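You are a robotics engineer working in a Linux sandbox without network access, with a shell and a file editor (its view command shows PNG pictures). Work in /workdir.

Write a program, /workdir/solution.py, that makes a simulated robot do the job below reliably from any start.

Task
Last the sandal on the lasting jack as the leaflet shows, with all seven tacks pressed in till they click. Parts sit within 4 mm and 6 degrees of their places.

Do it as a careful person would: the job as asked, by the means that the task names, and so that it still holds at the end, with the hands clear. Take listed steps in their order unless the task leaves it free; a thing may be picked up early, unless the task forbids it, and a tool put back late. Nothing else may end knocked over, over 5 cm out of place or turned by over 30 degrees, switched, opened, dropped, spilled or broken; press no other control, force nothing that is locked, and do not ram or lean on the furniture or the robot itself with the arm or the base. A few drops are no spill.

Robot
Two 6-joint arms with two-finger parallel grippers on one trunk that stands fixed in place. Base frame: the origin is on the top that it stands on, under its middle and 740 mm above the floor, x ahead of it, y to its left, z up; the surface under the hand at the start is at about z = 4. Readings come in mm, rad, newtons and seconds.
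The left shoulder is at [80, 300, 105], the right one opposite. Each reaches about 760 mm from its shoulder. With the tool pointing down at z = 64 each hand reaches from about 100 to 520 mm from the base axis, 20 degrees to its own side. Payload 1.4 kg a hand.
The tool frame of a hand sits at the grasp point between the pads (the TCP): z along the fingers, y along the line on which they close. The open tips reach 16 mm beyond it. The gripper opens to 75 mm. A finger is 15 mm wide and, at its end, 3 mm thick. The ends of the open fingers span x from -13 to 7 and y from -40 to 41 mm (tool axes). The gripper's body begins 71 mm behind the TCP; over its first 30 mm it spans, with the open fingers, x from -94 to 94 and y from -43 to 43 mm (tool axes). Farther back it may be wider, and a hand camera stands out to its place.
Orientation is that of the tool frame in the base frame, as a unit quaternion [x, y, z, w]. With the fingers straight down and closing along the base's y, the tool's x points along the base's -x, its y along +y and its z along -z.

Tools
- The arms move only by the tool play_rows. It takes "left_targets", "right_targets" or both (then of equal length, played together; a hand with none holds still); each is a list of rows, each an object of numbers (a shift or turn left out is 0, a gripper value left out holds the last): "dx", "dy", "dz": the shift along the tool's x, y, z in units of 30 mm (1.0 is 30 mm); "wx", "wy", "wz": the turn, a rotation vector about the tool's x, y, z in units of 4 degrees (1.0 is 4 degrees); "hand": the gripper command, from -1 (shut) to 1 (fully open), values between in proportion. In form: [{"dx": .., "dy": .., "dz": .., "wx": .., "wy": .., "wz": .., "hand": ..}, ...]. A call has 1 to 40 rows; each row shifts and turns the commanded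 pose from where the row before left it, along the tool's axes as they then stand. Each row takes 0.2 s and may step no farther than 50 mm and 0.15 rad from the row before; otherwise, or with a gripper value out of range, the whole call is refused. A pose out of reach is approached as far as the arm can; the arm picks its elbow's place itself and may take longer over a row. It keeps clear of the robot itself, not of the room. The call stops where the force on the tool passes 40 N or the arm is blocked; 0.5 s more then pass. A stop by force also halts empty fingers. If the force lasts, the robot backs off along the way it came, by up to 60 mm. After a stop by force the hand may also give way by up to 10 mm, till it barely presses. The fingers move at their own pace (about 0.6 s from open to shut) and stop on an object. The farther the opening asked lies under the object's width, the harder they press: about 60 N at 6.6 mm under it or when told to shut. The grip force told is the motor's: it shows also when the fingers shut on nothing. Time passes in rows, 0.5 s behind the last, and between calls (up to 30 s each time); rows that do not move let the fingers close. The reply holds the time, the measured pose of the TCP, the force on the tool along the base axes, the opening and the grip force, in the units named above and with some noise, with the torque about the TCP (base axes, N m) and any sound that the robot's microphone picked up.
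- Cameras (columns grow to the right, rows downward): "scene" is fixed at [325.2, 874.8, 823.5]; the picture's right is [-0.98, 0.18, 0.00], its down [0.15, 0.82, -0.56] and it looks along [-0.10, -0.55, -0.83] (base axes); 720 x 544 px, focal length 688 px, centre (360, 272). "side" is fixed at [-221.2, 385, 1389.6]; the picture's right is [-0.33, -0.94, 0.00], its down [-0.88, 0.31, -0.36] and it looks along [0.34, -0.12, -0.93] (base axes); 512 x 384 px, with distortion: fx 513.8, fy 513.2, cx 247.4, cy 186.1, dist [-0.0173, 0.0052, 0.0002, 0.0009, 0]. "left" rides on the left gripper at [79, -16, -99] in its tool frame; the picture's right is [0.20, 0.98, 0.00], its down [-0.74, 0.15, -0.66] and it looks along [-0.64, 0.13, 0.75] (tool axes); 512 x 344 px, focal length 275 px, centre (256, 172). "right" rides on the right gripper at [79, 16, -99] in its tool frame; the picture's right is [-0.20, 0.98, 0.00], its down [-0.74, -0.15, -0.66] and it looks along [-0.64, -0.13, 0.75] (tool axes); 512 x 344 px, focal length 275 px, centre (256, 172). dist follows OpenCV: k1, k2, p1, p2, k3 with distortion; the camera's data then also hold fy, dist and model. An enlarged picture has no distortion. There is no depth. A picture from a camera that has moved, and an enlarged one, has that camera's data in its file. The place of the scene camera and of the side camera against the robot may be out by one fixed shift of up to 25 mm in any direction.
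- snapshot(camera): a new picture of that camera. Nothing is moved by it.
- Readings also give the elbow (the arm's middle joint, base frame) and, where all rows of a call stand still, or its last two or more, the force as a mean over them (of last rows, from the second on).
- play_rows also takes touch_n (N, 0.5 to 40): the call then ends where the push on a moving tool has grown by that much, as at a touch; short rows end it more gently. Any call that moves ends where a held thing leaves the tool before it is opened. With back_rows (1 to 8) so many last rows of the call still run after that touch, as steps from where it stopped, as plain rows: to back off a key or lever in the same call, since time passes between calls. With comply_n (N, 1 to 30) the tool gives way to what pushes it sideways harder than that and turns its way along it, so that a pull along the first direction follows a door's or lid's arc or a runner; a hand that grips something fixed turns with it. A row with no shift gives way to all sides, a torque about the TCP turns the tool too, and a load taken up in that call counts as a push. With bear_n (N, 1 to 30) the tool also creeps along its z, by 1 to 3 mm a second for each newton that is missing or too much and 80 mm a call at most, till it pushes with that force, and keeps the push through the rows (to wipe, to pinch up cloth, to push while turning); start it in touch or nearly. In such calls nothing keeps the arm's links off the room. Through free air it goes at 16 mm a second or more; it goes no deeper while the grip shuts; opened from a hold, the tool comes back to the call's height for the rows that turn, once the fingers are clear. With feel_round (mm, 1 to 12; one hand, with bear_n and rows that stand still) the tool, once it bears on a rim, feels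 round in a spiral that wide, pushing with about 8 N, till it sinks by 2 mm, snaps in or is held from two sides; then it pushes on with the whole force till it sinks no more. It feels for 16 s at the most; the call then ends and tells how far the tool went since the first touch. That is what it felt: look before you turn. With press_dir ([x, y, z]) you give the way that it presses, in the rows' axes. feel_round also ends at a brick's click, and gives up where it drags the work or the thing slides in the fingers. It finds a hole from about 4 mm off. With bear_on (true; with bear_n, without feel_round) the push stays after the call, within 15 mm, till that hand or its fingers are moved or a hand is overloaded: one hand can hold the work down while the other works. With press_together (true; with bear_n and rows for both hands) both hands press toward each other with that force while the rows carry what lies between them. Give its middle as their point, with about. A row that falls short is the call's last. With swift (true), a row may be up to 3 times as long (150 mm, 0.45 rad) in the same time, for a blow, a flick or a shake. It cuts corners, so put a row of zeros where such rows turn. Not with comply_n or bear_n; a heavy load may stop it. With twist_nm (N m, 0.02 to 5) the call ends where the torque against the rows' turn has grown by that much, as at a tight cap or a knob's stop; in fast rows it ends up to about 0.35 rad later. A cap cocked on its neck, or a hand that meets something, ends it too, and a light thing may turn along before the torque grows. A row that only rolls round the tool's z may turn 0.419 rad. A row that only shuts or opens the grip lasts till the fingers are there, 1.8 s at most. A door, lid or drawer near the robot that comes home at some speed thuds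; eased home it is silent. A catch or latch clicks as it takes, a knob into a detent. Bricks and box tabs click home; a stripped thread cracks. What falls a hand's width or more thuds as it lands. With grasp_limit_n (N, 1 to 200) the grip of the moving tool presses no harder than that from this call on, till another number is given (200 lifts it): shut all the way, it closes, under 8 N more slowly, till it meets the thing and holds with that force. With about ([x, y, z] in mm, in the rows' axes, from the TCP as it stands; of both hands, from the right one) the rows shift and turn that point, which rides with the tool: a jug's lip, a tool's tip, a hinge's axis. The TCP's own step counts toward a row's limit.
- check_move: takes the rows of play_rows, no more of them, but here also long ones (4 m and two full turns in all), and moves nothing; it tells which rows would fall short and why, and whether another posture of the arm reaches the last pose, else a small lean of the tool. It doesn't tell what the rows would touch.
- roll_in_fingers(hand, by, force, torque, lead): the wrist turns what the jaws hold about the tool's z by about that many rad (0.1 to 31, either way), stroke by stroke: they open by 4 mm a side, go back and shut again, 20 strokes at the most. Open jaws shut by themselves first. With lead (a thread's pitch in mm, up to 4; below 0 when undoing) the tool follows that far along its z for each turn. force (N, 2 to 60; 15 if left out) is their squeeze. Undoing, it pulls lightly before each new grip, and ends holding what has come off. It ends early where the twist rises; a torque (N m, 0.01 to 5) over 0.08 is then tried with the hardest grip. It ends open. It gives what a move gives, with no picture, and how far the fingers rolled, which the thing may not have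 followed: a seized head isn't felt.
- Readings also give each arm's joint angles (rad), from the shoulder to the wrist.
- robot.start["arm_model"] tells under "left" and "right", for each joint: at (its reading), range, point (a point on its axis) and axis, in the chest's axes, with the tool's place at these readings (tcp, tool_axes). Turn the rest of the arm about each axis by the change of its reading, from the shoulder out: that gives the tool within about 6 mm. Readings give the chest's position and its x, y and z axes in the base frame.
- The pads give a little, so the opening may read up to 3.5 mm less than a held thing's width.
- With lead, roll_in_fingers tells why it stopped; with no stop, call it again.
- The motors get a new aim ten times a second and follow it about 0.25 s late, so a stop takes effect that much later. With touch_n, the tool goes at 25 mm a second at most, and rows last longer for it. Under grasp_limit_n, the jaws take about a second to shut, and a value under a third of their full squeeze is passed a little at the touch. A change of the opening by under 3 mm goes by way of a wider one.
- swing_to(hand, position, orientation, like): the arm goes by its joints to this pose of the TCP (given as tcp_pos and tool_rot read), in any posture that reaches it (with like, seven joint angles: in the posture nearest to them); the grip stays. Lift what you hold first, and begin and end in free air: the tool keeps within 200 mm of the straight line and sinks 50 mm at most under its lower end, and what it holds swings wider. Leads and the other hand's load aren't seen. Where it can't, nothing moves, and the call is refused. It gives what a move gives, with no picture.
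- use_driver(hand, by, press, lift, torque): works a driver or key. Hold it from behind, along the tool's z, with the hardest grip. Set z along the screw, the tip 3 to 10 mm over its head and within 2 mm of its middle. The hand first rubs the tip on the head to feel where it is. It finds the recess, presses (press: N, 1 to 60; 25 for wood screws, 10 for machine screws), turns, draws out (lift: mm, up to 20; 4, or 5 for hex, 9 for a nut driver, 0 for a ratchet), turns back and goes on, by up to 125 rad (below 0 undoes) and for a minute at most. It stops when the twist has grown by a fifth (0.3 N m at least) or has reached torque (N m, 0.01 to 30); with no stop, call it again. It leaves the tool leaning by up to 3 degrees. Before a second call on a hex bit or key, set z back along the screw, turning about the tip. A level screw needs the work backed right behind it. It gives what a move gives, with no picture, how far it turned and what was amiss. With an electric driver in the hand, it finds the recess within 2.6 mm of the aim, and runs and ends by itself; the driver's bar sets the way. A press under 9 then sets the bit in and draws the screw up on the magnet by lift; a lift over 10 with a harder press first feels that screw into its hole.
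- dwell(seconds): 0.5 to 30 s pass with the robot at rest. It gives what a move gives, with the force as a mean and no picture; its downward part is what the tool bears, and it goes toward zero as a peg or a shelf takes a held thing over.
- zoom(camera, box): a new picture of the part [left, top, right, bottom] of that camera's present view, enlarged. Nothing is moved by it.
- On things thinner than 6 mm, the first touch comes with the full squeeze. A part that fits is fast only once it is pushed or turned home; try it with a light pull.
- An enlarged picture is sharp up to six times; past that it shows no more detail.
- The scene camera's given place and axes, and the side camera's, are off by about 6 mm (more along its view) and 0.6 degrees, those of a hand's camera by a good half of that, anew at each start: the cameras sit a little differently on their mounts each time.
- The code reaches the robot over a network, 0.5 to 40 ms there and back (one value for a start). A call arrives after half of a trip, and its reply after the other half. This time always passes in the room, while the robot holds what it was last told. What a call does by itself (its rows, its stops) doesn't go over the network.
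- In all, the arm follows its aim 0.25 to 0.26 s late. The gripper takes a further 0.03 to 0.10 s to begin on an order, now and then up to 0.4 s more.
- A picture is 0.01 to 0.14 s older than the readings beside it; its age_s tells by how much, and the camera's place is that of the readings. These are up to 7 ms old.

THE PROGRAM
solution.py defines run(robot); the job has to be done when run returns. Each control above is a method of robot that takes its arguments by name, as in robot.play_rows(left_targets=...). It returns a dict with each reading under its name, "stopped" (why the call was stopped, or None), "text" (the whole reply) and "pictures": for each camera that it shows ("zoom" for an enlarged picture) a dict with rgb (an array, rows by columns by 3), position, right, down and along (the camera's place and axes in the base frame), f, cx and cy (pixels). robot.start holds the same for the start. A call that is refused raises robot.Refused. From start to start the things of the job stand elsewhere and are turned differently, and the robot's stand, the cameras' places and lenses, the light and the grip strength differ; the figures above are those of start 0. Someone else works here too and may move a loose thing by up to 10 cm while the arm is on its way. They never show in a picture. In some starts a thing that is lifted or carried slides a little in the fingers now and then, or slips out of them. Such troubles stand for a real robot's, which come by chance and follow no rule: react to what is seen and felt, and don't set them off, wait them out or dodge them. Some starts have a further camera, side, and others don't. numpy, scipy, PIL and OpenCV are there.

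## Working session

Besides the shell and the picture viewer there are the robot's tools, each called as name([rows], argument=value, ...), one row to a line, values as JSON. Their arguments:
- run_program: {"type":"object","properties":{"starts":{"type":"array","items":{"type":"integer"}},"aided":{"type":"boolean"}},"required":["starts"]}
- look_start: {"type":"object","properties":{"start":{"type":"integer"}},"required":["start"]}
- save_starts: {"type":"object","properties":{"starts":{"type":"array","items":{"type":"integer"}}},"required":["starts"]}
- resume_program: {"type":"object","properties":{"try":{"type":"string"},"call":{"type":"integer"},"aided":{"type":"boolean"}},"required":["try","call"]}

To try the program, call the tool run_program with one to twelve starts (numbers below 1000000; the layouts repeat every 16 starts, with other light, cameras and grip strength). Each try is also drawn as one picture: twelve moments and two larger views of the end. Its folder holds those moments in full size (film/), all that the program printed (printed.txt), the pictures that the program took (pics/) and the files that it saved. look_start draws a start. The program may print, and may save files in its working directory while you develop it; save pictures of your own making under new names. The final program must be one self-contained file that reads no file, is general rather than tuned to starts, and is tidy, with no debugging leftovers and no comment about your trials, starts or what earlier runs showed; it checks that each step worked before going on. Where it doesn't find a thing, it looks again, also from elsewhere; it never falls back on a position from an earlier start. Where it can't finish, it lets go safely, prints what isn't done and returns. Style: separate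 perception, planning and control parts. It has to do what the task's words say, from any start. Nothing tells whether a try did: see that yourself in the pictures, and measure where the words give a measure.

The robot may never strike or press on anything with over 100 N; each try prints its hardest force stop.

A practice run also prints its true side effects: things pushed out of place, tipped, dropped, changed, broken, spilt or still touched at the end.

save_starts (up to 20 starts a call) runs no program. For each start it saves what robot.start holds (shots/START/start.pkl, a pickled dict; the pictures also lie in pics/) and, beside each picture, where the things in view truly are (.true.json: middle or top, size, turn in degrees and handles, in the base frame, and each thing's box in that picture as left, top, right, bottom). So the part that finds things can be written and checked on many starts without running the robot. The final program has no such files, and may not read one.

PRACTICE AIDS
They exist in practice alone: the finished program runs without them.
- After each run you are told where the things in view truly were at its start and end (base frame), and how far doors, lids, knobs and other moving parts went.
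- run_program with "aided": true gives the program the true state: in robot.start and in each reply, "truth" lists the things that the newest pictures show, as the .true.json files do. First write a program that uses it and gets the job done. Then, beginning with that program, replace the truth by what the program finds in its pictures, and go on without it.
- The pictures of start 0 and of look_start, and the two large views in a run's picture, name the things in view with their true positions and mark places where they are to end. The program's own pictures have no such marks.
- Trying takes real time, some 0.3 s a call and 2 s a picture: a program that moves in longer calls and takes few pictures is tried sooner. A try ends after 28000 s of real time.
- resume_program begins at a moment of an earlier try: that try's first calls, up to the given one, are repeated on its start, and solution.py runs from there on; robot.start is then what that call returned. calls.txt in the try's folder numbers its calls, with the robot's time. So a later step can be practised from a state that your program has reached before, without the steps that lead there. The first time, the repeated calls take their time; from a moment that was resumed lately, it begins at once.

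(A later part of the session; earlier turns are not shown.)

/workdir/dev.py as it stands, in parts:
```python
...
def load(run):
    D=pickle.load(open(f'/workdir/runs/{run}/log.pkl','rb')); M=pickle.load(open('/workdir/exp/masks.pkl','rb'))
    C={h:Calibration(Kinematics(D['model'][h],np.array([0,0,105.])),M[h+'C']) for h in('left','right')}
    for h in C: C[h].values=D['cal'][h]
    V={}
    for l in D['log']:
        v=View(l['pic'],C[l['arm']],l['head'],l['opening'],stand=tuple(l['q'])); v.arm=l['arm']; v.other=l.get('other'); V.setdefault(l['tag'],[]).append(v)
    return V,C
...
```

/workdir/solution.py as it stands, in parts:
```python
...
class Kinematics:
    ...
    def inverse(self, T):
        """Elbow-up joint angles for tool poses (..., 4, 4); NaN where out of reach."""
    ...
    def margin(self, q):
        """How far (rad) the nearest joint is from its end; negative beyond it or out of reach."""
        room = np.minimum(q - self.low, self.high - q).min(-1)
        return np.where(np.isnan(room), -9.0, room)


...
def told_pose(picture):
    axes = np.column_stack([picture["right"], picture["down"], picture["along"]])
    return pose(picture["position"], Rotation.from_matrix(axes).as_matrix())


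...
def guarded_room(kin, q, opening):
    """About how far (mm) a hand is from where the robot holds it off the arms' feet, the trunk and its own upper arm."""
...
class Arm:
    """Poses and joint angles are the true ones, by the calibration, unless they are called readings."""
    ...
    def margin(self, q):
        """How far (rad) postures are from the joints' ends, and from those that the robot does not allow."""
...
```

```bash
cd /workdir && sed -n 255,511p src/h_job.py; cat src/f_look.py
```

```text
        place = PLACES[thing.part]
        work = self.fetch(thing, goal_site(self.scene, thing, place))
        checkpoint(self, thing.part.name + " held")  #D
        mounting = Mounting(self, work, place, tab_holes(thing.part), 45)
        say("  way", mounting.way[:, :3, 3].round(1).tolist())  #D
        mounting.come_near()
        mounting.line_up(mounting.way[1], 0.7)
        mounting.go_on(mounting.way[2:], 6)
        mounting.measure()
        if abs(mounting.miss(mounting.way[-1]).mean(0)[1]) > 6:
            raise Trouble(f"the {thing.part.name} is pushed aside")
        if gap(mounting.way[-1], place)[0] < 1:
            mounting.along = Z
            mounting.line_up(shifted(place, 1.0 * Z))
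        mounting.release(laid_flat(inv(mounting.base) @ thing.pose, TAB_TOP))

    def slide_home(self, thing, take, work):
        """Takes a strap or the heel piece where it hangs on the last, and slides it to its place."""
        place = PLACES[thing.part]
        try:
            if not self.close_on(thing, take):
                raise Trouble(f"the {thing.part.name} is not held as it should be")
            mounting = Mounting(self, work, place, tab_holes(thing.part), 45)
            mounting.measure_afresh(5, place)
            mounting.slide(place)
            mounting.along = Z
            mounting.line_up(shifted(place, 1.0 * Z))
        except Trouble:
            if take.arm.held:
                self.let_go(take.arm, take)
            raise
        mounting.release(laid_flat(inv(mounting.base) @ thing.pose, TAB_TOP))

    def mount_piece(self, thing):
        """One stage in bringing a strap or the heel piece to its place. The more tries it has had, the less it must be true."""
        last, place = self.scene.thing(LAST), PLACES[thing.part]

        def within(sideways, height):
            off = misfit(inv(last.pose) @ thing.pose, place, tab_holes(thing.part))
            say("  verdict", np.round(off, 1))  #D
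            return thing in self.scene.lying() and off[0] < sideways and off[1] < height

        tolerance = min(1.0 + 0.3 * self.tries[thing.part, None], 3.0)
        if not within(90, 9):
            self.hang(thing)
        elif not within(tolerance - 0.5, 2.5):
            if plan := plan_direct(self.arms, *slide_sites(self.scene, thing, place)):
                self.slide_home(thing, *plan[1:])
            elif within(2.5, 2.5):
                tolerance = 2.5
            elif self.tries[thing.part, None] % 2:
                self.hang(thing)
            else:
                raise Trouble(f"no hand can slide the {thing.part.name} home")
        if within(tolerance, 2.5):
            thing.pose, thing.placed = last.pose @ laid_flat(inv(last.pose) @ thing.pose, TAB_TOP), True

    def choose_tack(self, goal):
        """The tack in a hand, or else the one that is best got to the goal."""
        tacks = self.scene.loose(TACK)
        if held := [arm.held for arm in self.arms if arm.held in tacks]:
            return held[0]
        plans = [plan_direct(self.arms, pick_site(self.scene, tack), goal) for tack in tacks]
        say("  tack costs", [plan and round(plan[0], 1) for plan in plans])  #D
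        return tacks[np.argmin([(plan[0] if plan else 20) + 2 * (len(t.missed) + t.fetches) for plan, t in zip(plans, tacks)])]

    def tab_offset(self, piece, hole, mounting):
        """By how much a hole of a strap or the heel piece lies aside of its place."""
        last = self.scene.thing(LAST)
        seen = self.scene.inspect(piece, [inv(last.pose) @ piece.pose], mounting.views, (), mounting.offsets)
        flat = laid_flat(inv(last.pose) @ piece.pose, TAB_TOP)
        off = (apply(flat @ inv(PLACES[piece.part]), [*hole, 0]) - [*hole, 0]) * [1, 1, 0]
        say("  tab offset", off.round(1))  #D
        piece.pose, mounting.shape = last.pose @ flat, self.scene.assembly()
        if (seen is None or np.linalg.norm(off) > 3.5) and not self.tacked(piece):
            piece.placed = False
            raise Trouble(f"the {piece.part.name} has shifted")
        return off

    def tacked(self, thing):
        """Whether a thing is held by a tack that is home, or is one."""
        if thing.part is TACK:
            return any(self.scene.tack_at(hole) is thing for hole in self.clicked)
        return any(thing.part is INSOLE_PART or hole[1] and hole in HOLES.get(thing.part.name, []) for hole in self.clicked)

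    def judge_tack(self, tack, hole, seen):
        """Notes whether a tack that is seen in this pose on the last stands in its hole, and whether it is home."""
        off = seen[:3, 3] - tack_place(hole)[:3, 3]
        say("  verdict", off.round(1), hole in self.heard)  #D
        tack.placed = bool(np.linalg.norm(off[:2]) < 3.5 and seen[2, 2] > 0.97)
        if tack.placed and off[2] < 1.3 + 0.5 * self.pushes[hole] and (hole in self.heard or self.pushes[hole] > 1):
            self.clicked.add(hole)
            tack.pose = self.scene.thing(LAST).pose @ tack_place(hole)

    def set_tack(self, part, hole):
        """Presses a tack into one of the holes that go with a part. A tack that is stuck there is drawn out first."""
        place = tack_place(hole)
        tack = self.scene.tack_at(hole)
        if tack:
            tack.placed, self.pushes[hole] = False, 0
        goal = goal_site(self.scene, tack or self.scene.loose(TACK)[0], place)
        tack = tack or self.choose_tack(goal)
        work = self.fetch(tack, goal)
        checkpoint(self, "tack held")  #D
        mounting = Mounting(self, work, None, [apply(place, -TACK_PIN * Z)], 34)
        mounting.come_near()
        mounting.press_in(0.6 * self.tab_offset(self.scene.thing(part), hole, mounting) if hole[1] else 0 * Z)
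        try:
            seen = mounting.release(shifted(mounting.way[-1], -0.5 * Z), 4)
        finally:
            self.heard |= {hole} if work.arm.snapped else set()
        self.judge_tack(tack, hole, seen)

    def push_home(self, tack, hole):
        """Presses on a tack that stands in its hole with the shut fingertips."""
        tack.placed, last = True, self.scene.thing(LAST)
        work = next(iter(push_site(self.scene, tack).all(self.arms)), None)
        if work is None:
            raise Trouble("no hand can press on the tack")
        arm, on_last = work.arm, inv(last.pose) @ work.way[-1] @ work.grasp.pose
        self.reach(arm, shifted(last.pose @ on_last, -30 * work.direction), 0)
        fit = fit_shape(self.scene.assembly(), last.pose, [arm.look(tack.middle[None], 45)], 6, (4, 4, 2, 0.01, 0.01, 0.02))
        if fit.support < 0.45:
            raise Trouble("the last is not where it was")
        self.scene.move_assembly(fit.pose)
        tool, point = last.pose @ on_last, apply(inv(work.grasp.pose), (TACK_HEAD + 3) * Z)
        arm.move([tool], 8)
        arm.settle(tool, point, 0.8)
        arm.snapped = False
        for force in (4, 9, 15, 22):
            arm.press([shifted(arm.pose, -5 * Z)], point, -force * Z)
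            say("  pushed", force, (arm.pose[:3, 3] - tool[:3, 3]).round(1), arm.force, arm.snapped)  #D
            if arm.snapped:
                break
        arm.back_out()
        self.pushes[hole] += 1
        seen = tack_place(hole)
        if arm.snapped:
            self.heard.add(hole)
        else:
            seen = self.scene.inspect(tack, [inv(last.pose) @ tack.pose, seen], self.view_closely(tack.middle, 20))
        if seen is None:
            tack.placed = False
            self.seek_again(tack)
        else:
            self.judge_tack(tack, hole, seen)

    def clear_the_way(self):
        """Sets aside what lies where the mounted last would keep the hands from it."""
        for thing in self.scene.lying():
            if thing.part is not LAST and thing in self.scene.things and under_the_work(self.scene, thing):
                self.set_aside(thing)
        self.cleared = True

    def seems_in_place(self, thing, views):
        part, last = thing.part, self.scene.thing(LAST)
        place = inv(last.pose) @ thing.pose
        seen = self.scene.inspect(thing, [place], views)
        colour = np.mean([shade(part, thing.pose, view, LAST) for view in views])
        points = tab_holes(part) if part in SLIDING else place[None, :3, 3] if part is TACK else PIN_TIPS
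        say("  audit", part.name, round(colour, 2), seen is not None and misfit(seen, place, points))  #D
        thing.pose = last.pose @ place
        return seen is not None and colour > -0.1 and max(misfit(seen, place, points)) < 3.5

    def audit(self):
        """Looks whether all that was put in place is still there; what is not counts as loose or as lost."""
        last, views = self.scene.thing(LAST), self.view_sandal()
        seat = self.scene.jack @ LAST_ON_JACK
        fits = [fit_shape(self.scene.assembly(), T, views, reach, (5, 5, 3, 0.02, 0.02, 0.04), [(JACK, self.scene.jack)])
                for T, reach in ((last.pose, 4), (seat, 5), (seat, 10))]
        whole = max(fits, key=lambda fit: fit.support + self.scene.may_bear(INSOLE_PART, fit.pose))
        say("  audit", round(whole.support, 2), dpose(last.pose, whole.pose), dpose(seat, whole.pose))  #D
        self.scene.move_assembly(whole.pose if self.scene.may_bear(INSOLE_PART, whole.pose) else seat)
        bare = fit_shape(LAST.mesh, last.pose, views, 3, (3, 3, 1.5, 0.02, 0.02, 0.05), self.scene.blockers(last))
        if max(whole.support, bare.support) < 0.3:
            raise Trouble("the last is not where it was")
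        for thing in [t for t in self.scene.things if t.placed and t is not last and not self.tacked(t)]:
            if not (self.seems_in_place(thing, views) or self.seems_in_place(thing, self.view_closely(thing.middle, thing.part.radius))):
                thing.placed = False
                self.seek_again(thing)

    def steps_left(self):
        """The leaflet's steps that are not done: a part, and the hole if a tack is to go through it."""
        placed = [thing.part for thing in self.scene.things if thing.placed]
        return [(part, hole) for part in PLACES for hole in [None] * (part not in placed) + HOLES.get(part.name, [])
                if hole not in self.clicked]

    def do_step(self, part, hole):
        say("STEP", part.name, hole, self.tries[part, hole])  #D
        needed = TACK if hole else part
        for arm in self.arms:
            if arm.held and arm.held.part is not needed:
                self.set_aside(arm.held)
        standing = hole and self.scene.tack_at(hole)
        if standing and self.pushes[hole] < 3:
            self.push_home(standing, hole)
        elif not (standing or self.scene.loose(needed)) or not self.scene.complete and self.scene.upheavals > self.sought:
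            self.find_missing(needed)
            report(self)  #D
        elif not self.cleared:
            self.clear_the_way()
        elif hole:
            self.tries[part, hole] += 1
            self.set_tack(part, hole)
        else:
            self.tries[part, hole] += 1
            mount = self.mount_last if part is LAST else self.mount_piece if part in SLIDING else self.mount_sheet
            mount(self.scene.thing(part))

    def take_bearings(self, setbacks):
        """After a setback, or if something was heard to fall, puts the hands in order and checks the sandal."""
        if setbacks or any(arm.thudded for arm in self.arms):
            self.recover(afresh=setbacks > 1)
            for arm in self.arms:
                if arm.thudded:
                    print(f"A thud was heard while the {arm.name} arm moved.")
                arm.thudded = False
            if any(thing.placed for thing in self.scene.things):
                self.audit()

    def do(self):
        """Works through the steps. After a setback a step is tried again."""
        setbacks = []
        while self.steps_left() and max(len(setbacks), self.tries[self.steps_left()[0]]) < self.MOST_TRIES:
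            try:
                self.take_bearings(len(setbacks))
                self.do_step(*self.steps_left()[0])
                if not self.steps_left():
                    self.audit()
                setbacks = []
            except Exception as trouble:
                say("TROUBLE", trouble if isinstance(trouble, Trouble) else "BUG " + __import__("traceback").format_exc())  #D
                print(f"Setback: {trouble}.")
                setbacks += [trouble] * (3 if isinstance(trouble, Unseen) else 1)
            checkpoint(self, "after step")  #D
        if self.steps_left():
            raise setbacks[-1] if setbacks else Trouble("a part does not come to its place")

    def withdraw(self):
        """Lays down what the hands still hold, and takes them clear."""
            self.recover(afresh=True)
        for arm in self.arms + self.arms:
            if not arm.parked:
                    self.park(arm)


def run(robot):
    job = Job(robot)
    try:
        job.survey()
        job.do()
    except Exception as trouble:
        left = [f"the tack at {hole} mm" if hole else f"the {part.name}" for part, hole in job.steps_left()]
        print(f"Stopped, as {trouble}. Not in place: {', '.join(left)}.")
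    job.withdraw()


# ======================================================================
# Control: moving the arms about, and looking for things
# ======================================================================

SURVEY = {"left": [(0.22, -0.25, 1.81, 1.37, 1.15, 0.24), (0.47, -0.21, 1.64, 1.14, 0.95, 1.48), (0.49, 0.06, 1.76, 0.82, 1.03, 1.55),
                   (0.69, 0.43, 1.12, 1.17, 0.94, 1.37), (0.82, 0.06, 1.45, 1.41, 1.42, 1.76), (0.91, 0.01, 1.64, 1.12, 2.12, -1.0),
                   (0.89, -0.52, 2.07, 1.07, 2.08, -1.6), (1.01, 0.09, 1.66, 1.33, 2.24, -1.75)],
          "right": [(0.55, 0.39, 1.16, 1.36, 1.0, 0.4), (0.56, -0.44, 1.81, 1.34, 1.18, 0.81), (0.27, -0.41, 2.15, 0.96, 0.96, 1.76),
                    (0.18, 0.01, 1.53, 1.36, 0.84, 1.66), (0.79, 0.53, 1.02, 1.45, 0.97, 1.18), (1.02, -0.07, 1.84, 1.42, 2.29, -0.94),
                    (0.97, 0.3, 1.35, 0.98, 2.23, -1.72), (1.03, -0.41, 1.74, 1.31, 2.1, -1.69)]}


class Lookout:
    """Moves the arms through free air and keeps the scene up to date."""

    def __init__(self, robot):
        self.robot = robot
        self.arms = [Arm(robot, "left"), Arm(robot, "right")]
        self.arms[0].partner, self.arms[1].partner = self.arms[::-1]
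        self.scene = Scene(self.arms)
        self.views = []     # the pictures of the bench taken since anything on it was last moved
        self.sought = 0     # the scene's upheavals at the time of the last search

    def make_way(self, arm):
        if not arm.partner.parked and not arm.partner.held:
            self.park(arm.partner)

    def go(self, arm, q, opening=None):
        if q is not PARK:
            self.make_way(arm)
        if arm.margin(q) < 0:
            raise Trouble(f"the {arm.name} arm cannot reach that far")
        other, load = arm.partner, apply(arm.in_hand, arm.held.part.sketch) if arm.held else None
        free = posture_room(arm, q[None], arm.opening, Obstacles(arm_clouds(other, other.q, other.opening)))[0] > -3
        if route := free and plan_route(arm, q, max(arm.opening, opening or 0), self.scene.around(arm), load):
            return arm.travel(route, opening)
        for tight in (1, 2) if free else ():
            if route := plan_route(arm, q, arm.opening, self.scene.around(arm, close=True), load, tight):
                say("  TIGHT ROUTE", tight, len(route))  #D
                arm.travel(route, slowly=True)
                return None if opening is None else arm.grip(opening)
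        arm.barred += [q] * (q is not PARK)
        raise Trouble(f"the {arm.name} arm finds no free route")

    def reach(self, arm, tool, opening=None):
        self.go(arm, arm.kin.inverse(tool), opening)

    def park(self, arm):
        self.go(arm, PARK)
        arm.parked = True

    def survey(self):
        """Calibrates the arms on the bench, finds the jack, and levels the base frame by it."""
        for arm in self.arms:
            arm.travel([arm.q - [0, 0.27, 0, 0, 0, 0]])
        for turn in (0, 0.25, -0.25):
            for arm in self.arms:
                for q in SURVEY[arm.name]:
                    self.go(arm, np.array(q) + [turn, 0, 0, 0, 0, 0])
                    self.views.append(arm.look())
                arm.learn_camera([view for view in self.views if view.calibration is arm.calibration])
            support = calibrate(self.views)
            jack = find_jack(self.views)
            say("calibration", support, "jack", jack.merit, jack.pose[:3, 3])  #D
            if np.median(support) > 40 and jack.merit > 0.5:
                break
        else:
            raise Trouble("the lasting jack is not to be seen")
        self.scene.jack = pose(jack.pose[:3, 3] * [1, 1, 0], rot(Z * math.atan2(jack.pose[1, 0], jack.pose[0, 0])))
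        for arm in self.arms:
            arm.level(self.scene.jack @ inv(jack.pose))
        for view in self.views:
            view.update()

    def peek(self, middle, radius, earlier=(), zoom=False):
        """A picture of a place from a free hand, from another side than the earlier ones."""
        plan = plan_view(self.scene, [arm for arm in self.arms if not arm.held], middle, radius, earlier)
        if plan is None:
            return []
        if not plan[0].partner.parked:
            self.park(plan[0].partner)
        self.go(*plan, OPEN)
        self.views.append(plan[0].look(middle[None] if zoom else None, 1.5 * radius + 12))
        return self.views[-1:]

    def cover(self, hunting=False, visited=None, most=8):
        """Takes pictures of the parts of the bench that the present ones show least."""
        visited = [] if visited is None else visited
        for _ in range(most):
            place, lack = blind_spot(self.views, self.scene.jack, self.scene.footprints(), visited, hunting)
            say("  blind spot", place.round(), round(lack, 2))  #D
            if lack < 0.3 and not hunting:
                break
            self.peek(place, 70, best_views(self.views, place, 30, 2))
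            visited.append(place)

    def view_closely(self, middle, radius):
        """Enlarged pictures of a place from two sides."""
        views = self.peek(middle, radius, zoom=True)
        views += self.peek(middle, radius, views, zoom=True)
        if not views:
            raise Trouble("no hand is free to look")
        return views

    def examine(self, part, middle, expected=(), without=()):
        """The best fit of a part near a place."""
        views = self.view_closely(middle, part.radius)
        blockers = self.scene.hiding([t for t in self.scene.lying(without) if t.part is not TACK], part)
        search = Search(part, middle, views, [(LEAFLET, self.scene.jack)], blockers)
        fit = search.best(expected)
        if face_in_doubt(part, fit):
            fit = search.on_its_face(fit)
        say("  examined", part.name, middle.round(), part.middle(fit.pose).round(), round(fit.support, 2), round(fit.merit, 2), "up %.2f" % fit.pose[2, 2])  #D
        return fit

    def view_sandal(self):
        return self.view_closely(apply(self.scene.thing(LAST).pose, LAST.centre * [1, 1, 0]), 75)

    def take_stock(self, part, rejected, everywhere=False, on_sole=False):
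        """Adds to the scene what the present pictures show of a kind of part; doubtful ones get a closer look."""
        doubt = 0.15 * (everywhere and part in GREY_PARTS)
        for fit in self.scene.find(part, self.views, self.scene.missing(part), rejected, everywhere, on_sole):
            middle = part.middle(fit.pose)
            if fit.merit > 0.42 and (fit.merit < SURE + doubt or face_in_doubt(part, fit)):
                fit = self.examine(part, middle, [fit.pose])
            if self.scene.lacks(part, fit, doubt=doubt):
                self.scene.things.append(Thing(part, fit.pose))
            else:
                rejected.append(middle)

    def find_missing(self, needed, rounds=6):
        """Looks for all that is not in the scene, till at least the needed kind of part is at hand."""
        rejected, visited, self.sought = collections.defaultdict(list), [], self.scene.upheavals
        self.cover(most=12)
        for attempt in range(rounds):
            for part in (LAST, INSOLE_PART, HEEL, BAND, VAMP, SHANK_PART, TACK):
                if self.scene.missing(part) > 0:
                    self.take_stock(part, rejected[part], everywhere=attempt % 3 == 2)
                if self.scene.missing(part) > 0 and attempt % 3 == 1 and any(t.placed for t in self.scene.things):
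                    self.view_sandal()
                    self.take_stock(part, rejected[part], on_sole=True)
            at_hand = any(t.part is needed and not t.placed for t in self.scene.things)
            if at_hand and (attempt >= 2 or self.scene.complete):
                return
            self.cover(True, visited, 2)
        self.views = []
        raise Unseen(f"no {needed.name} is to be seen")
```

```bash
cd /workdir && cat > sheet_ids.py <<'E'
import sys,glob,os,cv2,numpy as np,json
d=sys.argv[1]; out=sys.argv[2]; lo,hi=int(sys.argv[3]),int(sys.argv[4]); W=int(sys.argv[5]); n=int(sys.argv[6])
fs=sorted([f for f in glob.glob('runs/'+d+'/pics/*.png') if lo<=int(os.path.basename(f).split('_')[0])<=hi],key=lambda f:int(os.path.basename(f).split('_')[0]))
tiles=[]
for f in fs:
    im=cv2.resize(cv2.imread(f),(W,W*344//512),interpolation=cv2.INTER_AREA)
    cv2.putText(im,os.path.basename(f)[:-4],(3,14),0,0.5,(0,255,255),1); tiles.append(im)
while len(tiles)%n: tiles.append(tiles[0]*0)
cv2.imwrite(out,np.vstack([np.hstack(tiles[i:i+n]) for i in range(0,len(tiles),n)]))
E
python sheet_ids.py 063_start144 /tmp/a.png 294 460 280 7; python sheet_ids.py 063_start151 /tmp/b.png 154 345 240 8; cat runs/063_start144/pics/457_zoom.json; grep -n "def plan_watch" -A48 src/d2_transfer.py
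```

```text
{"position": [143.0, 326.1, 136.2], "right": [0.6262, 0.765, -0.1501], "down": [-0.1705, 0.3223, 0.9312], "along": [0.7607, -0.5576, 0.3323], "f": 575.7, "cx": 230.8, "cy": 359.9, "age_s": 0.053}780:def plan_watch(scene, arm, base, focus, tools, along):
781-    """One or two postures from which an arm measures what the other one holds against a posed shape.
782-
783-    The holder goes through these tool poses, and is watched from the last posture at the second of them.
784-    Errors along one direction matter less.
785-    """
786-    worker, mesh = arm.partner, arm.partner.held.part.mesh
787-    postures = worker.kin.inverse(tools)
788-    posts = watch_posts(scene, arm, focus.mean(0), postures, apply(worker.in_hand, worker.held.part.sketch))
789-    posts += [(arm.q, -0.5)] * (not arm.parked)
790-
791-    def told(view, k):
792-        hand = worker.hand._replace(tool=tools[k])
793-        view.hand, view.beside = (hand, None) if view.hand.name == worker.name else (view.hand, hand)
794-        return insight(view, [base, (mesh, tools[k] @ worker.in_hand)], focus, [(LEAFLET, scene.jack)])
795-
796-    def error(information):
797-        return math.sqrt(np.trace((np.eye(3) - 0.75 * np.outer(along, along)) @ np.linalg.inv(information)))
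798-
799-    own = [told(worker.viewpoint(postures[k]), k) for k in (0, 1)]
800-    seen = [[told(arm.viewpoint(q), k) for k in (0, 1)] for q, _ in posts]
801-
802-    def cost(order):
803-        first, then = own[0] + sum(seen[k][0] for k in order), own[1] + seen[order[-1]][1]
804-        return error(first + then + np.eye(3) / 16) + 0.3 * error(then + np.eye(3)) + sum(0.03 * (1 + posts[k][1]) for k in order)
805-
806-    orders = [order for count in (1, 2) for order in itertools.permutations(range(len(posts)), count)]
807-    best = min(orders, key=cost, default=())
808-    say("  watch", len(posts), best and round(cost(best), 2), [(base[1][:3, :3].T @ unit(arm.viewpoint(posts[k][0]).pose[:3, 3] - focus.mean(0))).round(1).tolist() for k in best], "own", round(error(own[1] + np.eye(3)), 2))  #D
809-    return [posts[k][0] for k in best]
```

View /tmp/a.png

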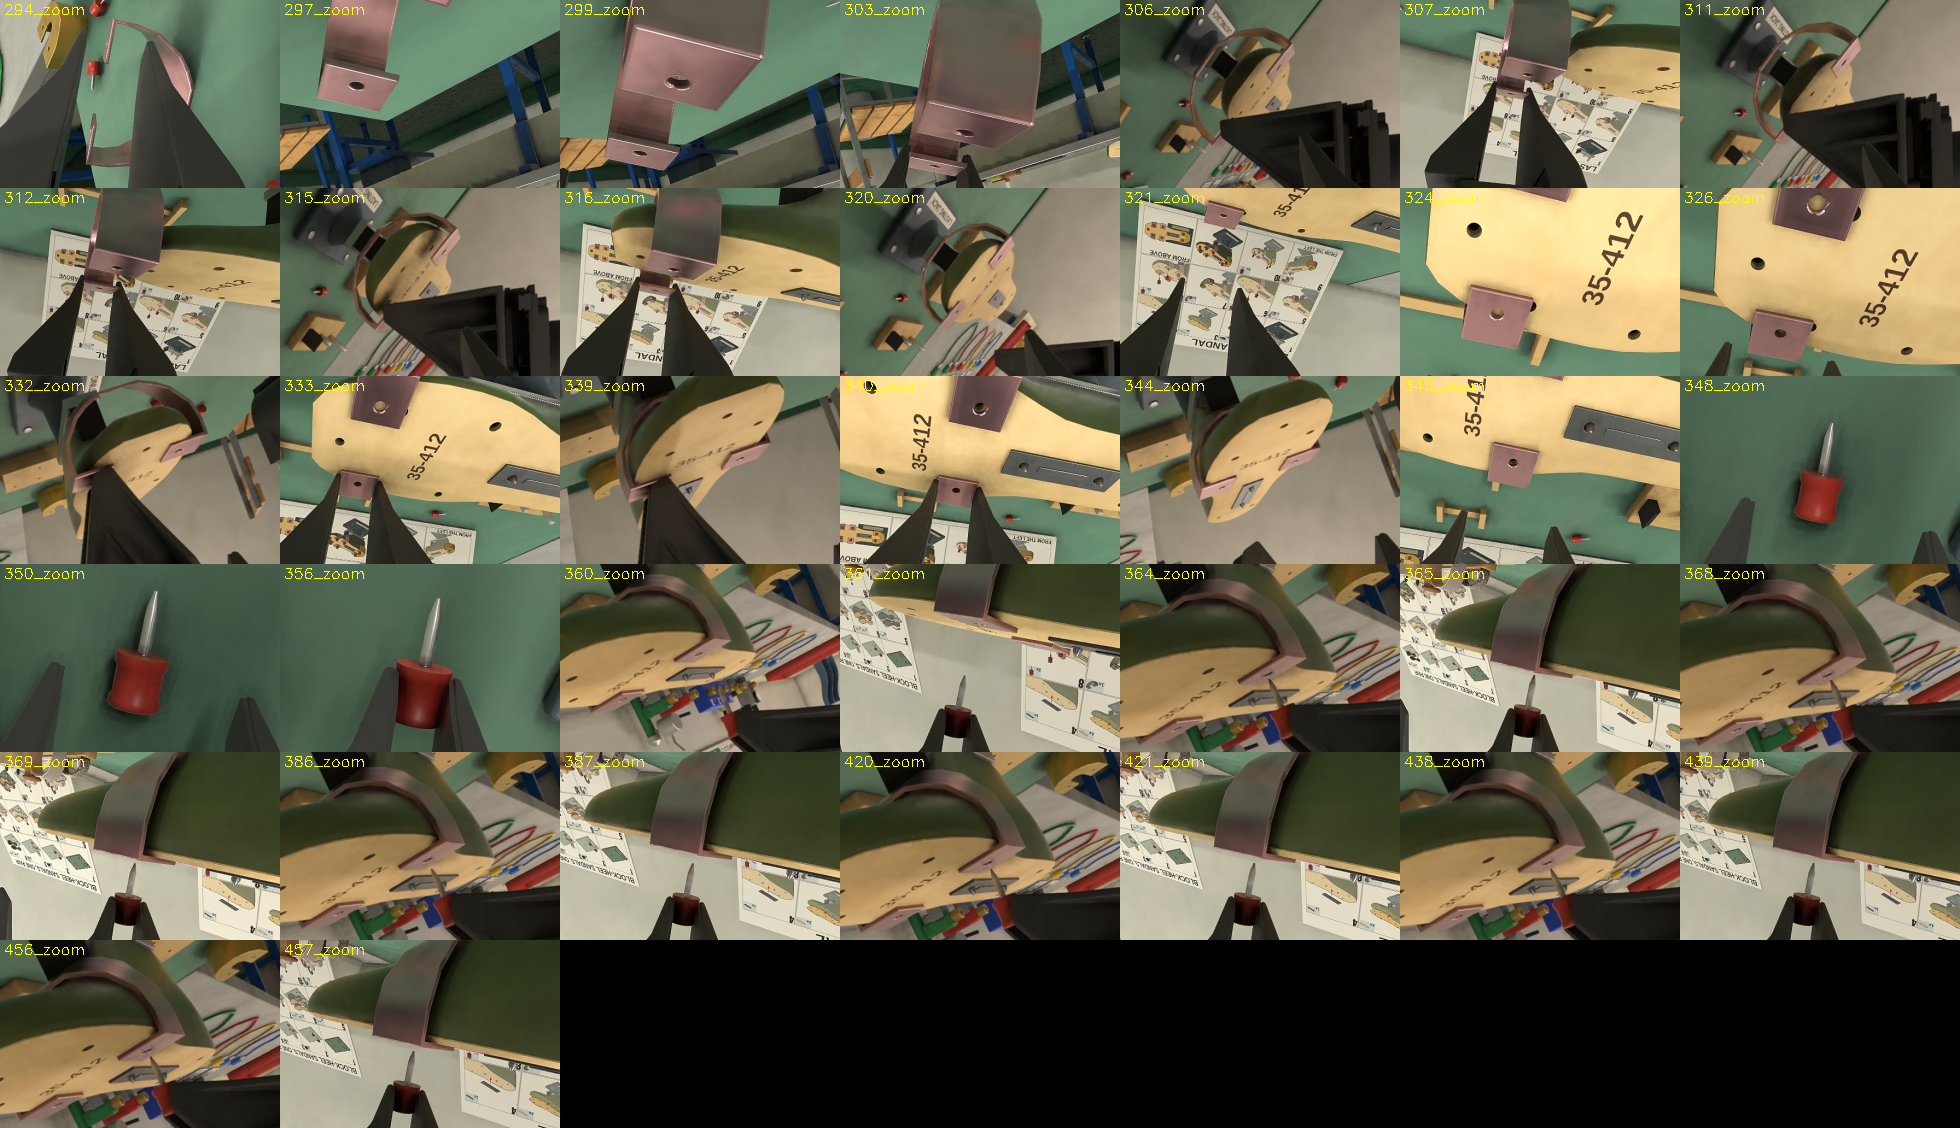

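View /tmp/b.png

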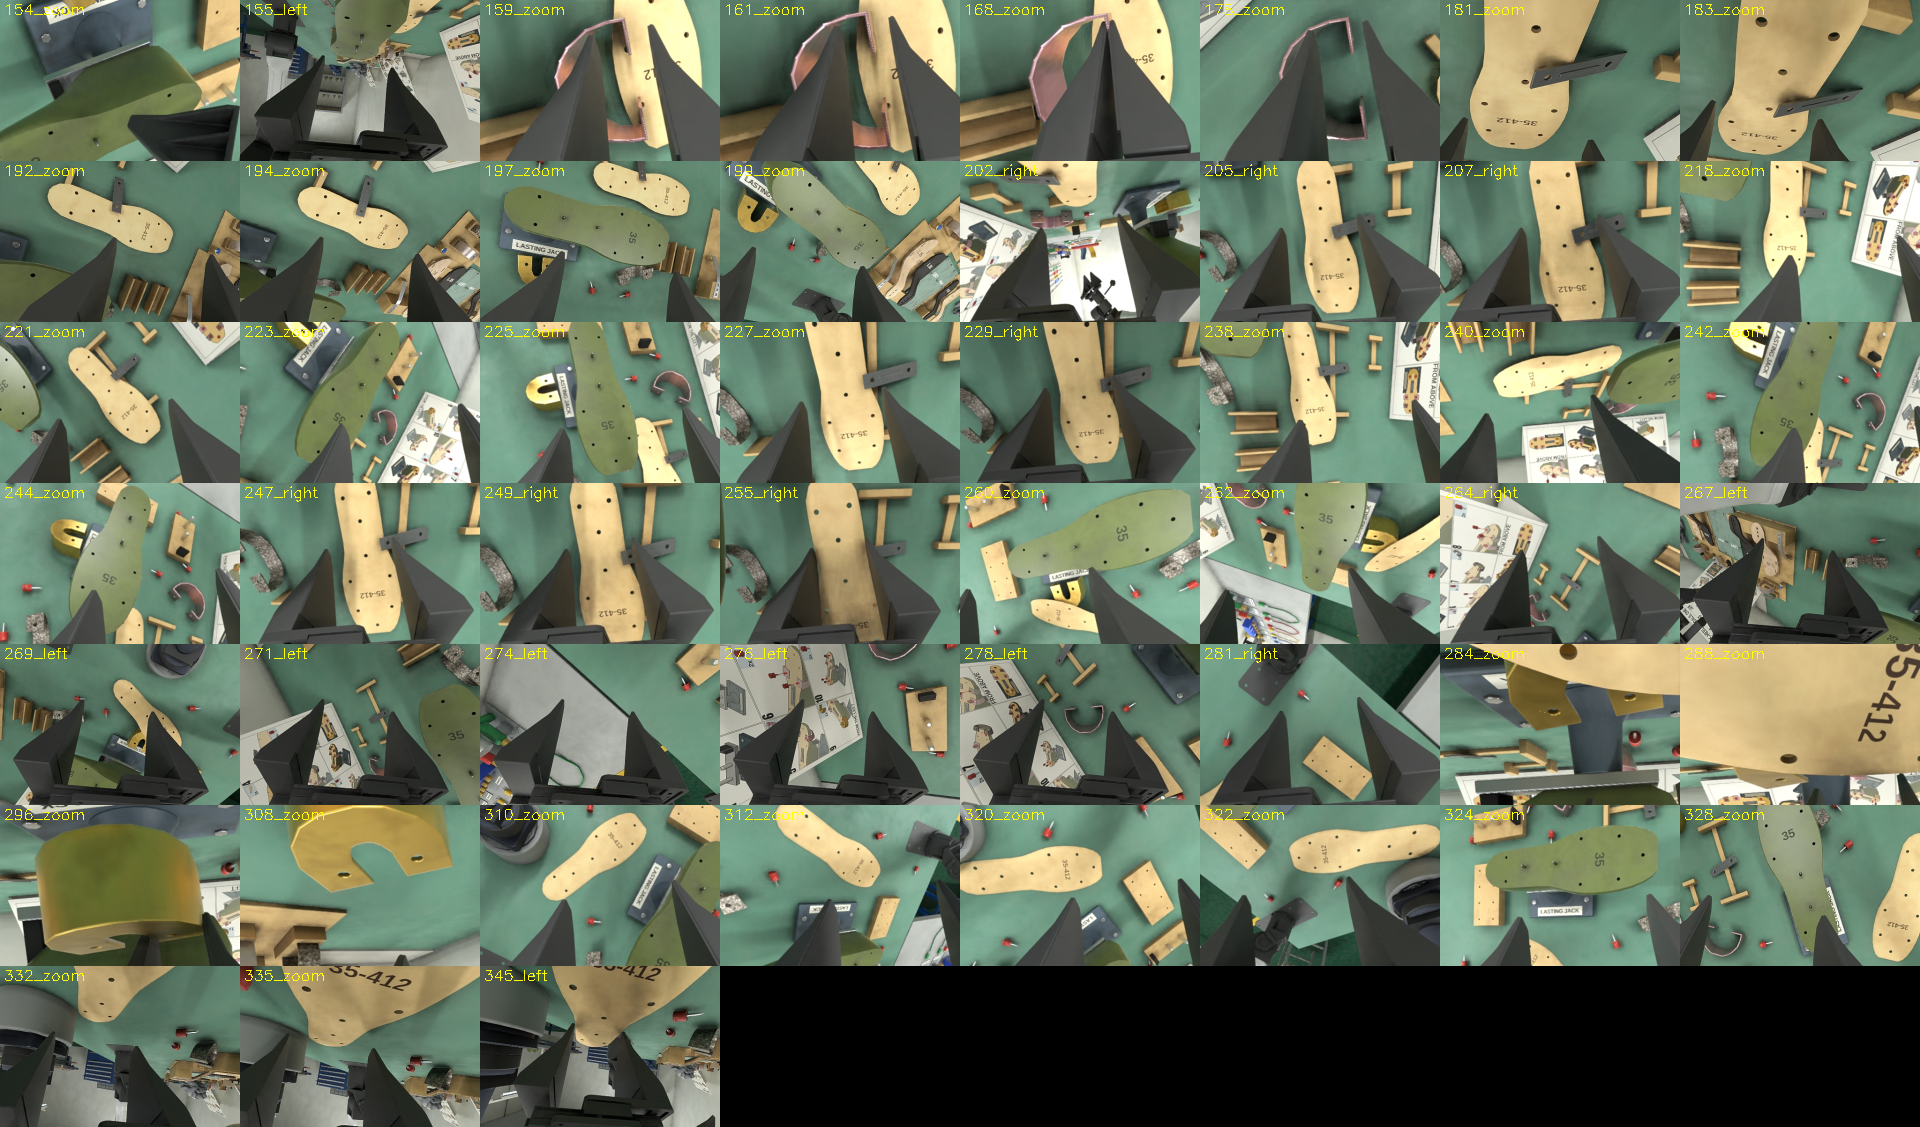

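```bash
cd /workdir && python - <<'E'
import numpy as np, json, glob, pickle, importlib.util
import solution as S
np.set_printoptions(suppress=True,precision=3,linewidth=150)
st=pickle.load(open(sorted(glob.glob('shots/*/start.pkl'))[0],'rb'))
class R: start=st
arm=S.Arm(R,'left')
print(arm.kin.__dict__.keys())
for n in (361,365,369,387,421,439,457):
    j=json.load(open(f'runs/063_start144/pics/{n}_zoom.json'))
    T=S.told_pose(j)@S.inv(arm.calibration.told_mount)
    q=arm.kin.inverse(T); print(n,T[:3,3],T[:3,2],q,S.guarded_room(arm.kin,q,12),arm.margin(q),arm.kin.margin(q))
print([a['range'] for a in st['arm_model']['left']['joints']] if 'joints' in st['arm_model']['left'] else st['arm_model']['left'].keys())
E
grep -n "def guarded_room" -A22 src/*.py; grep -n "LEAST_MARGIN" src/*.py
```

```text
dict_keys(['at', 'low', 'high', 'points', 'axes', 'tool', 'base', 'level', 'wrist_in_tool', 'ahead', 'shoulder', 'lengths', 'slopes'])
361 [240.859 256.082 192.609] [ 0.659 -0.665 -0.351] [-0.595 -0.828  2.337  1.176  0.402 -1.089] 45.54093470763671 0.2171365842834482 0.2171365842834482
365 [242.842 253.966 174.128] [ 0.636 -0.681 -0.363] [-0.559 -0.832  2.406  1.112  0.416 -1.117] 46.29346311577768 0.2315706222149291 0.2315706222149291
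369 [242.454 254.976 173.706] [ 0.64  -0.676 -0.365] [-0.567 -0.835  2.407  1.117  0.417 -1.124] 45.83242281873265 0.23241670917739202 0.23241670917739202
387 [241.712 253.572 175.914] [ 0.69  -0.631 -0.354] [-0.543 -0.949  2.452  0.997  0.458 -0.923] 38.81660298974131 0.27324683156092655 0.27324683156092655
421 [241.478 253.389 175.006] [ 0.684 -0.634 -0.36 ] [-0.539 -0.94   2.449  1.005  0.461 -0.931] 38.600107246425765 0.2764237822016379 0.2764237822016379
439 [241.604 253.417 174.891] [ 0.684 -0.634 -0.36 ] [-0.539 -0.94   2.45   1.003  0.462 -0.93 ] 38.66913076894487 0.2769679544746625 0.2769679544746625
457 [241.621 253.441 174.893] [ 0.685 -0.634 -0.36 ] [-0.539 -0.94   2.45   1.003  0.462 -0.929] 38.668812216467344 0.27697205205335573 0.27697205205335573
dict_keys(['at', 'range', 'point', 'axis', 'slides', 'tcp', 'tool_axes'])
src/d1_room.py:81:def guarded_room(kin, q, opening):
src/d1_room.py-82-    """About how far (mm) a hand is from where the robot holds it off the arms' feet, the trunk and its own upper arm."""
src/d1_room.py-83-    def off_rod(a, b):
src/d1_room.py-84-        share = np.clip(((balls - a) * (b - a)).sum(-1) / ((b - a) ** 2).sum(-1), 0, 1)
src/d1_room.py-85-        return np.linalg.norm(balls - a - share[..., None] * (b - a), axis=-1)
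src/d1_room.py-86-
src/d1_room.py-87-    joints, _, tools = kin.joint_lines(q)
src/d1_room.py-88-    balls = GUARDED_BALLS[:, :3].copy()
src/d1_room.py-89-    balls[:2, 1] += [-opening / 2, opening / 2]
src/d1_room.py-90-    balls = carried(tools, balls)
src/d1_room.py-91-    rooms = [off_rod(joints[..., 1:2, :], joints[..., 2:3, :]) - 27, off_rod(0 * Z, 40 * Z) - 45]
src/d1_room.py-92-    for foot in (kin.base * [1, 1, 0], kin.base * [1, -1, 0]):
src/d1_room.py-93-        rooms += [off_rod(foot, foot + 105 * Z) - 57, off_rod(foot - 68 * Y, foot + 68 * Y) - 59]
src/d1_room.py-94-    return (np.min(rooms, 0) - GUARDED_BALLS[:, 3]).min(-1)
src/d1_room.py-95-
src/d1_room.py-96-
src/d1_room.py-97-def link_balls(arm, q):
src/d1_room.py-98-    joints, _, tools = arm.kin.joint_lines(q)
src/d1_room.py-99-    wrist = carried(tools, arm.kin.wrist_in_tool[None])
src/d1_room.py-100-    return LINK_SHARES @ np.concatenate([joints[..., 1:5, :], wrist], -2), tools, wrist[..., 0, :]
src/d1_room.py-101-
src/d1_room.py-102-
src/d1_room.py-103-def posture_room(arm, q, opening, obstacles, load=None):
src/d1_room.py:8:LEAST_MARGIN = 0.04
src/d1_room.py:188:        fresh = fresh[arm.margin(fresh) > LEAST_MARGIN]
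src/d2_transfer.py:224:    costs[free] = np.where(margin > LEAST_MARGIN, 4 * np.maximum(0.3 - margin, 0) + 40 * np.maximum(0.08 - margin, 0), np.inf)
src/d2_transfer.py:302:        count = np.cumprod(arm.margin(q) > LEAST_MARGIN).sum()
src/d2_transfer.py:328:            if (arm.margin(q) < LEAST_MARGIN - self.only_left * BACKINGS / 300).any():
src/d2_transfer.py:665:            if not np.isfinite(costs[n]) or hold.arm.margin(q).min() < LEAST_MARGIN:
src/e_arm.py:89:            margin[folded] = np.minimum(margin[folded], LEAST_MARGIN + (room + 22) / 190)
```

```bash
cd /workdir && grep -n "^def \|^class " src/d2_transfer.py | tr '\n' ' '; grep -n "^class Site" -A112 src/d2_transfer.py | cut -d- -f2-; grep -n "^def hindrance" -A30 src/d2_transfer.py | cut -d- -f2-;  grep -n "^def plan_rake" -A48 src/d2_transfer.py | cut -d- -f2-
```

```text
7:class Thing: 45:def tack_place(hole): 49:class Scene: 192:def part_obstacles(part): 197:def usable_grasps(part): 212:def air_grasps(part): 217:def rough_costs(arm, poses, grasps, floor=0.0): 237:def present_hold(arm): 241:class Site: 350:def lifted(T, heights): 354:def escape(thing, others): 376:def pick_site(scene, thing): 405:def rakes(scene, thing, direction, hard): 422:def plan_rake(scene, thing): 440:def push_site(scene, tack): 444:def pick_cost(scene, thing): 448:def finished_sandal(scene): 452:def under_the_work(scene, thing): 460:def hindrance(scene, thing, spared): 474:def scrapes(part, poses, obstacles, room=-1.5): 478:def goal_site(scene, thing, place): 506:def slide_sites(scene, thing, place): 516:def plan_direct(arms, source, goal): 531:def free_spots(scene, thing, count=7): 552:def turning_site(scene, thing, rest): 562:def costs_of(works, poses, floor=-0.01): 571:def plan_relay(scene, thing, holds, finals, drop=0.0): 615:def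 plan_laying_down(scene, arm): 621:def plan_retreat(scene, arm, direction): 634:def handover_site(part, T, giver, q, grasp, fixed): 639:def plan_handover(scene, thing, holds, finals): 674:def thinned(works, count=36): 679:def plan_change_of_hold(scene, thing, holds, goal): 694:def plan_pick(scene, thing, goal): 711:def sightlines(arm, middle, outward, distance): 723:def plan_view(scene, arms, middle, radius, earlier=()): 746:def watch_posts(scene, arm, middle, postures, load): 766:def insight(view, shapes, focus, blockers): 780:def plan_watch(scene, arm, base, focus, tools, along): 241:class Site:
    """Where a part lies or is to go: the ways there, each with its toll, of which the least number of poses must be passed.

    A hand that only leaves the site empty need not be able to back off all the way.
    """

    def __init__(self, part, ways, hard, soft=None, least=None, spares=(24, 12), grasps=None, by_sight=False, tolls=0, only_left=False):
        self.part, self.ways, self.hard, self.soft, self.spares, self.by_sight = part, ways, hard, soft, spares, by_sight
        self.tolls, self.only_left = np.reshape(tolls, (-1, 1)), only_left
        self.least = least or len(ways[0])
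        self.grasps = usable_grasps(part) if grasps is None else grasps
        self.known, self.rough = {}, {}

    def eased(self, by):
        site = copy.copy(self)
        site.hard, site.by_sight, site.known, site.rough = self.hard.eased(by), False, {}, {}
        return site

    def rough_costs(self, arm, grasps):
        ends = np.array([[way[0], way[self.least - 1]] for way in self.ways])
        return rough_costs(arm, ends, grasps, self.hard.floor).max(1) + self.tolls

    def bounds(self, arm):
        """For each of the grasps, the least that it can cost."""
        if arm not in self.rough:
            self.rough[arm] = self.rough_costs(arm, self.grasps)
        return self.rough[arm].min(0)

    def best(self, arm, k):
        if (arm, k) not in self.known:
            self.bounds(arm)
            self.known[arm, k] = self.work(arm, self.grasps[k], self.rough[arm][:, k])
        return self.known[arm, k]

    def all(self, arms):
        own = [grasp.cost for grasp in self.grasps]
        works = [self.best(arm, k) for arm in arms for k in np.flatnonzero(np.isfinite(self.bounds(arm) + own))]
        return sorted(filter(None, works), key=lambda work: work.cost + work.grasp.cost)

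    def least_cost(self, arms):
        bounds = [(bound + self.grasps[k].cost, a, k) for a, arm in enumerate(arms) for k, bound in enumerate(self.bounds(arm))]
        least = np.inf
        for bound, a, k in sorted(bounds):
            work = bound < least and self.best(arms[a], k)
            least = min(least, work.cost + work.grasp.cost) if work else least
        return least

    def work(self, arm, grasp, rough=None):
        """The cheapest way to work here with one grasp, or None."""
        rough = self.rough_costs(arm, [grasp])[:, 0] if rough is None else rough
        best = None
        for k in np.argsort(rough, kind="stable"):
            if rough[k] >= (best.cost - 0.3 if best else np.inf):
                break
            found = self.along(arm, grasp, self.ways[k], rough[k])
            best = found if found and (not best or found.cost < best.cost) else best
        return best

    def along(self, arm, grasp, way, cost):
        tools = shifted(way @ grasp.pose, -2.5 * grasp.touching * way[:, :3, :3] @ grasp.approach)
        q = arm.kin.inverse(tools)
        count = np.cumprod(arm.margin(q) > LEAST_MARGIN).sum()
        if count < self.least:
            return None
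        if self.part is LAST:
            cost += 25 * max(np.abs(arm.give(q[0], LAST_WEIGHT * Z, apply(inv(grasp.pose), LAST_BALANCE))).max() - 0.07, 0)
        if self.only_left:      # a wrist before the other arm's shoulder leaves that no post to watch from
            cost += 0.04 * max(220 - np.linalg.norm((link_balls(arm, q[0])[2] - arm.partner.kin.base)[:2]), 0)
        count = np.cumprod(posture_room(arm, q[:count], grasp.width, self.hard) > 0).sum()
        for n in range(count, self.least - 1, -1):
            found = self.way_in(arm, grasp, way[n - 1], tools[n - 1])
            if found:
                short = 0.02 * np.linalg.norm(way[n - 1, :3, 3] - way[-1, :3, 3])
                return Work(arm, grasp, way[:n], found[1], found[2], cost + short + found[0])
        return None

    def way_in(self, arm, grasp, T, tool):
        """The cost, direction and opening with which the empty hand best gets to the tool pose."""
        directions, best = [T[:3, :3] @ grasp.approach], None
        directions += [d for d in (tool[:3, 2], -Z) if np.dot(d, directions[0]) < 0.99 and np.dot(d, tool[:3, 2]) > 0.3]
        for (k, direction), spare in itertools.product(enumerate(directions), self.spares):
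            opening = min(OPEN, grasp.width + spare)
            cost = 0.1 * k + 0.5 * self.spares.index(spare)
            if best and best[0] <= cost:
                continue
            tools = shifted(tool, -BACKINGS[:, None] * direction)
            q = arm.kin.inverse(tools)
            if (arm.margin(q) < LEAST_MARGIN - self.only_left * BACKINGS / 300).any():
                continue
            own = part_obstacles(self.part).hand_room(inv(T) @ tools, opening, arm.balls).min()
            room = posture_room(arm, q, opening, self.hard) if own > 0.8 or grasp.made else [-1]
            if min(room) < 0 or room[-1] < 5:
                continue
            guard = guarded_room(arm.kin, q[0], opening)
            if guard < -25:
                continue
            cost += 0.3 * max(3.5 - own, 0) + 0.15 * max(3 - min(room), 0) + 0.1 * max(12 - guard, 0)
            if self.soft:
                brush = min(self.soft.hand_room(tools, opening, arm.balls).min(), self.soft.finger_room(tool, grasp.width))
                cost += 0.3 * max(2.5 - brush, 0) + 4 * (brush < -0.5) + max(-brush, 0) * 0.5
            if self.by_sight:
                middle = self.part.middle(T)
                rays = unit(carried(tools[3::2], arm.calibration.mount()[None, :3, 3]) - middle) * np.arange(16, 120, 4)[:, None]
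                cost += 1.5 * (self.hard.ball_room(middle + rays, 2.0).min(1) < 0).sum()
            if not best or cost < best[0]:
                best = cost, direction, opening
        return best


def lifted(T, heights):
    return shifted(T, np.outer(heights, Z))


460:def hindrance(scene, thing, spared):
    """A loose thing, not one of the spared, that lies on a thing or keeps the hands from it."""
    cost = pick_cost(scene, thing)
    for other in scene.lying([thing, *spared]):
        if other.placed or other.asides > 2 or np.linalg.norm(other.middle - thing.middle) > other.part.radius + thing.part.radius + 40:
            continue
        hinders = other.lies_on(thing) or escape(thing, [other]) is None and escape(other, [thing]) is not None
        if cost > 4 and not hinders and other.part is not INSOLE_PART:
            hinders = pick_cost(scene.with_only(scene.lying([other])), thing) < cost - 3 and pick_cost(scene, other) < cost - 1
        if hinders and plan_pick(scene, other, None):
            return other
    return None


def scrapes(part, poses, obstacles, room=-1.5):
    return obstacles.ball_room(carried(np.array(poses), part.cloud[::4]), 0.0).min() < room


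def goal_site(scene, thing, place):
    """The ways onto the jack or the last for a thing whose place is given in the last's frame."""
    part = thing.part
    last = scene.jack @ LAST_ON_JACK if part is LAST else scene.thing(LAST).pose
    hard, least, tolls = Obstacles(scene.hard_clouds([thing], close=True)), None, 0
    if part in (VAMP, BAND):
        stops, ways, least = np.array([250, 236, 222, 211, 204, 196]), [], 4
        hard = hard.eased(-1.4)
        for lift in (3, 6, 8):
            way = np.array([pose([x, 0, TAB_TOP + lift + np.interp(x, [210, 236], [0, 2.5])]) for x in stops])
            clear = part_obstacles(LAST).ball_room(carried(way, part.cloud[::3]), 0.0).min(1)
            ways.append(way[:max(np.cumprod(clear > 1.7).sum(), least)])
    elif part is HEEL:
422:def plan_rake(scene, thing):
    """The work of raking a thing along the bench to where hands have more room, or None."""
    floor = thing.lowest if thing.lowest < 12 and thing.part.radius < 60 else 0.0
    clouds = [(points[points[:, 2] > floor + 2.5], slack) for points, slack in scene.hard_clouds([thing], close=True)]
    hard, soft = Obstacles(clouds, floor - 0.01), Obstacles(scene.soft_clouds([thing]), -1e4)
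    shifts = np.array([far * way for far in (25, 50, 85) for way in compass(12)])
    heights, ends = hard.points[:, 2], (thing.middle + shifts)[:, :2]
    tall, low = (cKDTree(hard.points[(heights > least) & (heights < 200), :2]).query(ends)[0] for least in (45, 0))
    merits = np.minimum(tall, 150) + np.minimum(low, 45) - 0.2 * np.linalg.norm(shifts, axis=1) + CHANCE.normal(0, 4, len(shifts))
    for shift in shifts[np.argsort(-merits)[:24]]:
        way = shifted(thing.pose, np.outer(np.linspace(1, 0, 5), shift))
        grasps = not scrapes(thing.part, way[:-1], hard, -2.5) and rakes(scene, thing, unit(shift), hard)
        works = grasps and Site(thing.part, [way], hard, soft, spares=(0,), grasps=grasps).all(scene.arms)
        if works:
            return works[0]
    return None


def push_site(scene, tack):
    return Site(TACK, (tack.pose @ TACK.turns)[:, None], Obstacles(scene.hard_clouds([tack], close=True)), None, 1, (0,), pushing_grasps())


def pick_cost(scene, thing):
    return pick_site(scene, thing).least_cost(scene.arms)


def finished_sandal(scene):
    return [Thing(part, scene.jack @ LAST_ON_JACK @ place, placed=True) for part, place in PLACES.items()]


def under_the_work(scene, thing):
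    """Whether the sandal on the jack would keep the hands from a thing that lies near."""
    if np.linalg.norm(thing.middle - apply(scene.jack @ LAST_ON_JACK, LAST.centre)) > 200 + thing.part.radius:
        return False
    alone, later = scene.with_only([thing]), scene.with_only([thing] + finished_sandal(scene))
    return thing.asides < 3 and pick_cost(later, thing) > max(pick_cost(alone, thing) + 1.5, 3)


def hindrance(scene, thing, spared):
    """A loose thing, not one of the spared, that lies on a thing or keeps the hands from it."""
    cost = pick_cost(scene, thing)
    for other in scene.lying([thing, *spared]):
        if other.placed or other.asides > 2 or np.linalg.norm(other.middle - thing.middle) > other.part.radius + thing.part.radius + 40:
            continue
        hinders = other.lies_on(thing) or escape(thing, [other]) is None and escape(other, [thing]) is not None
        if cost > 4 and not hinders and other.part is not INSOLE_PART:
            hinders = pick_cost(scene.with_only(scene.lying([other])), thing) < cost - 3 and pick_cost(scene, other) < cost - 1
        if hinders and plan_pick(scene, other, None):
            return other
```

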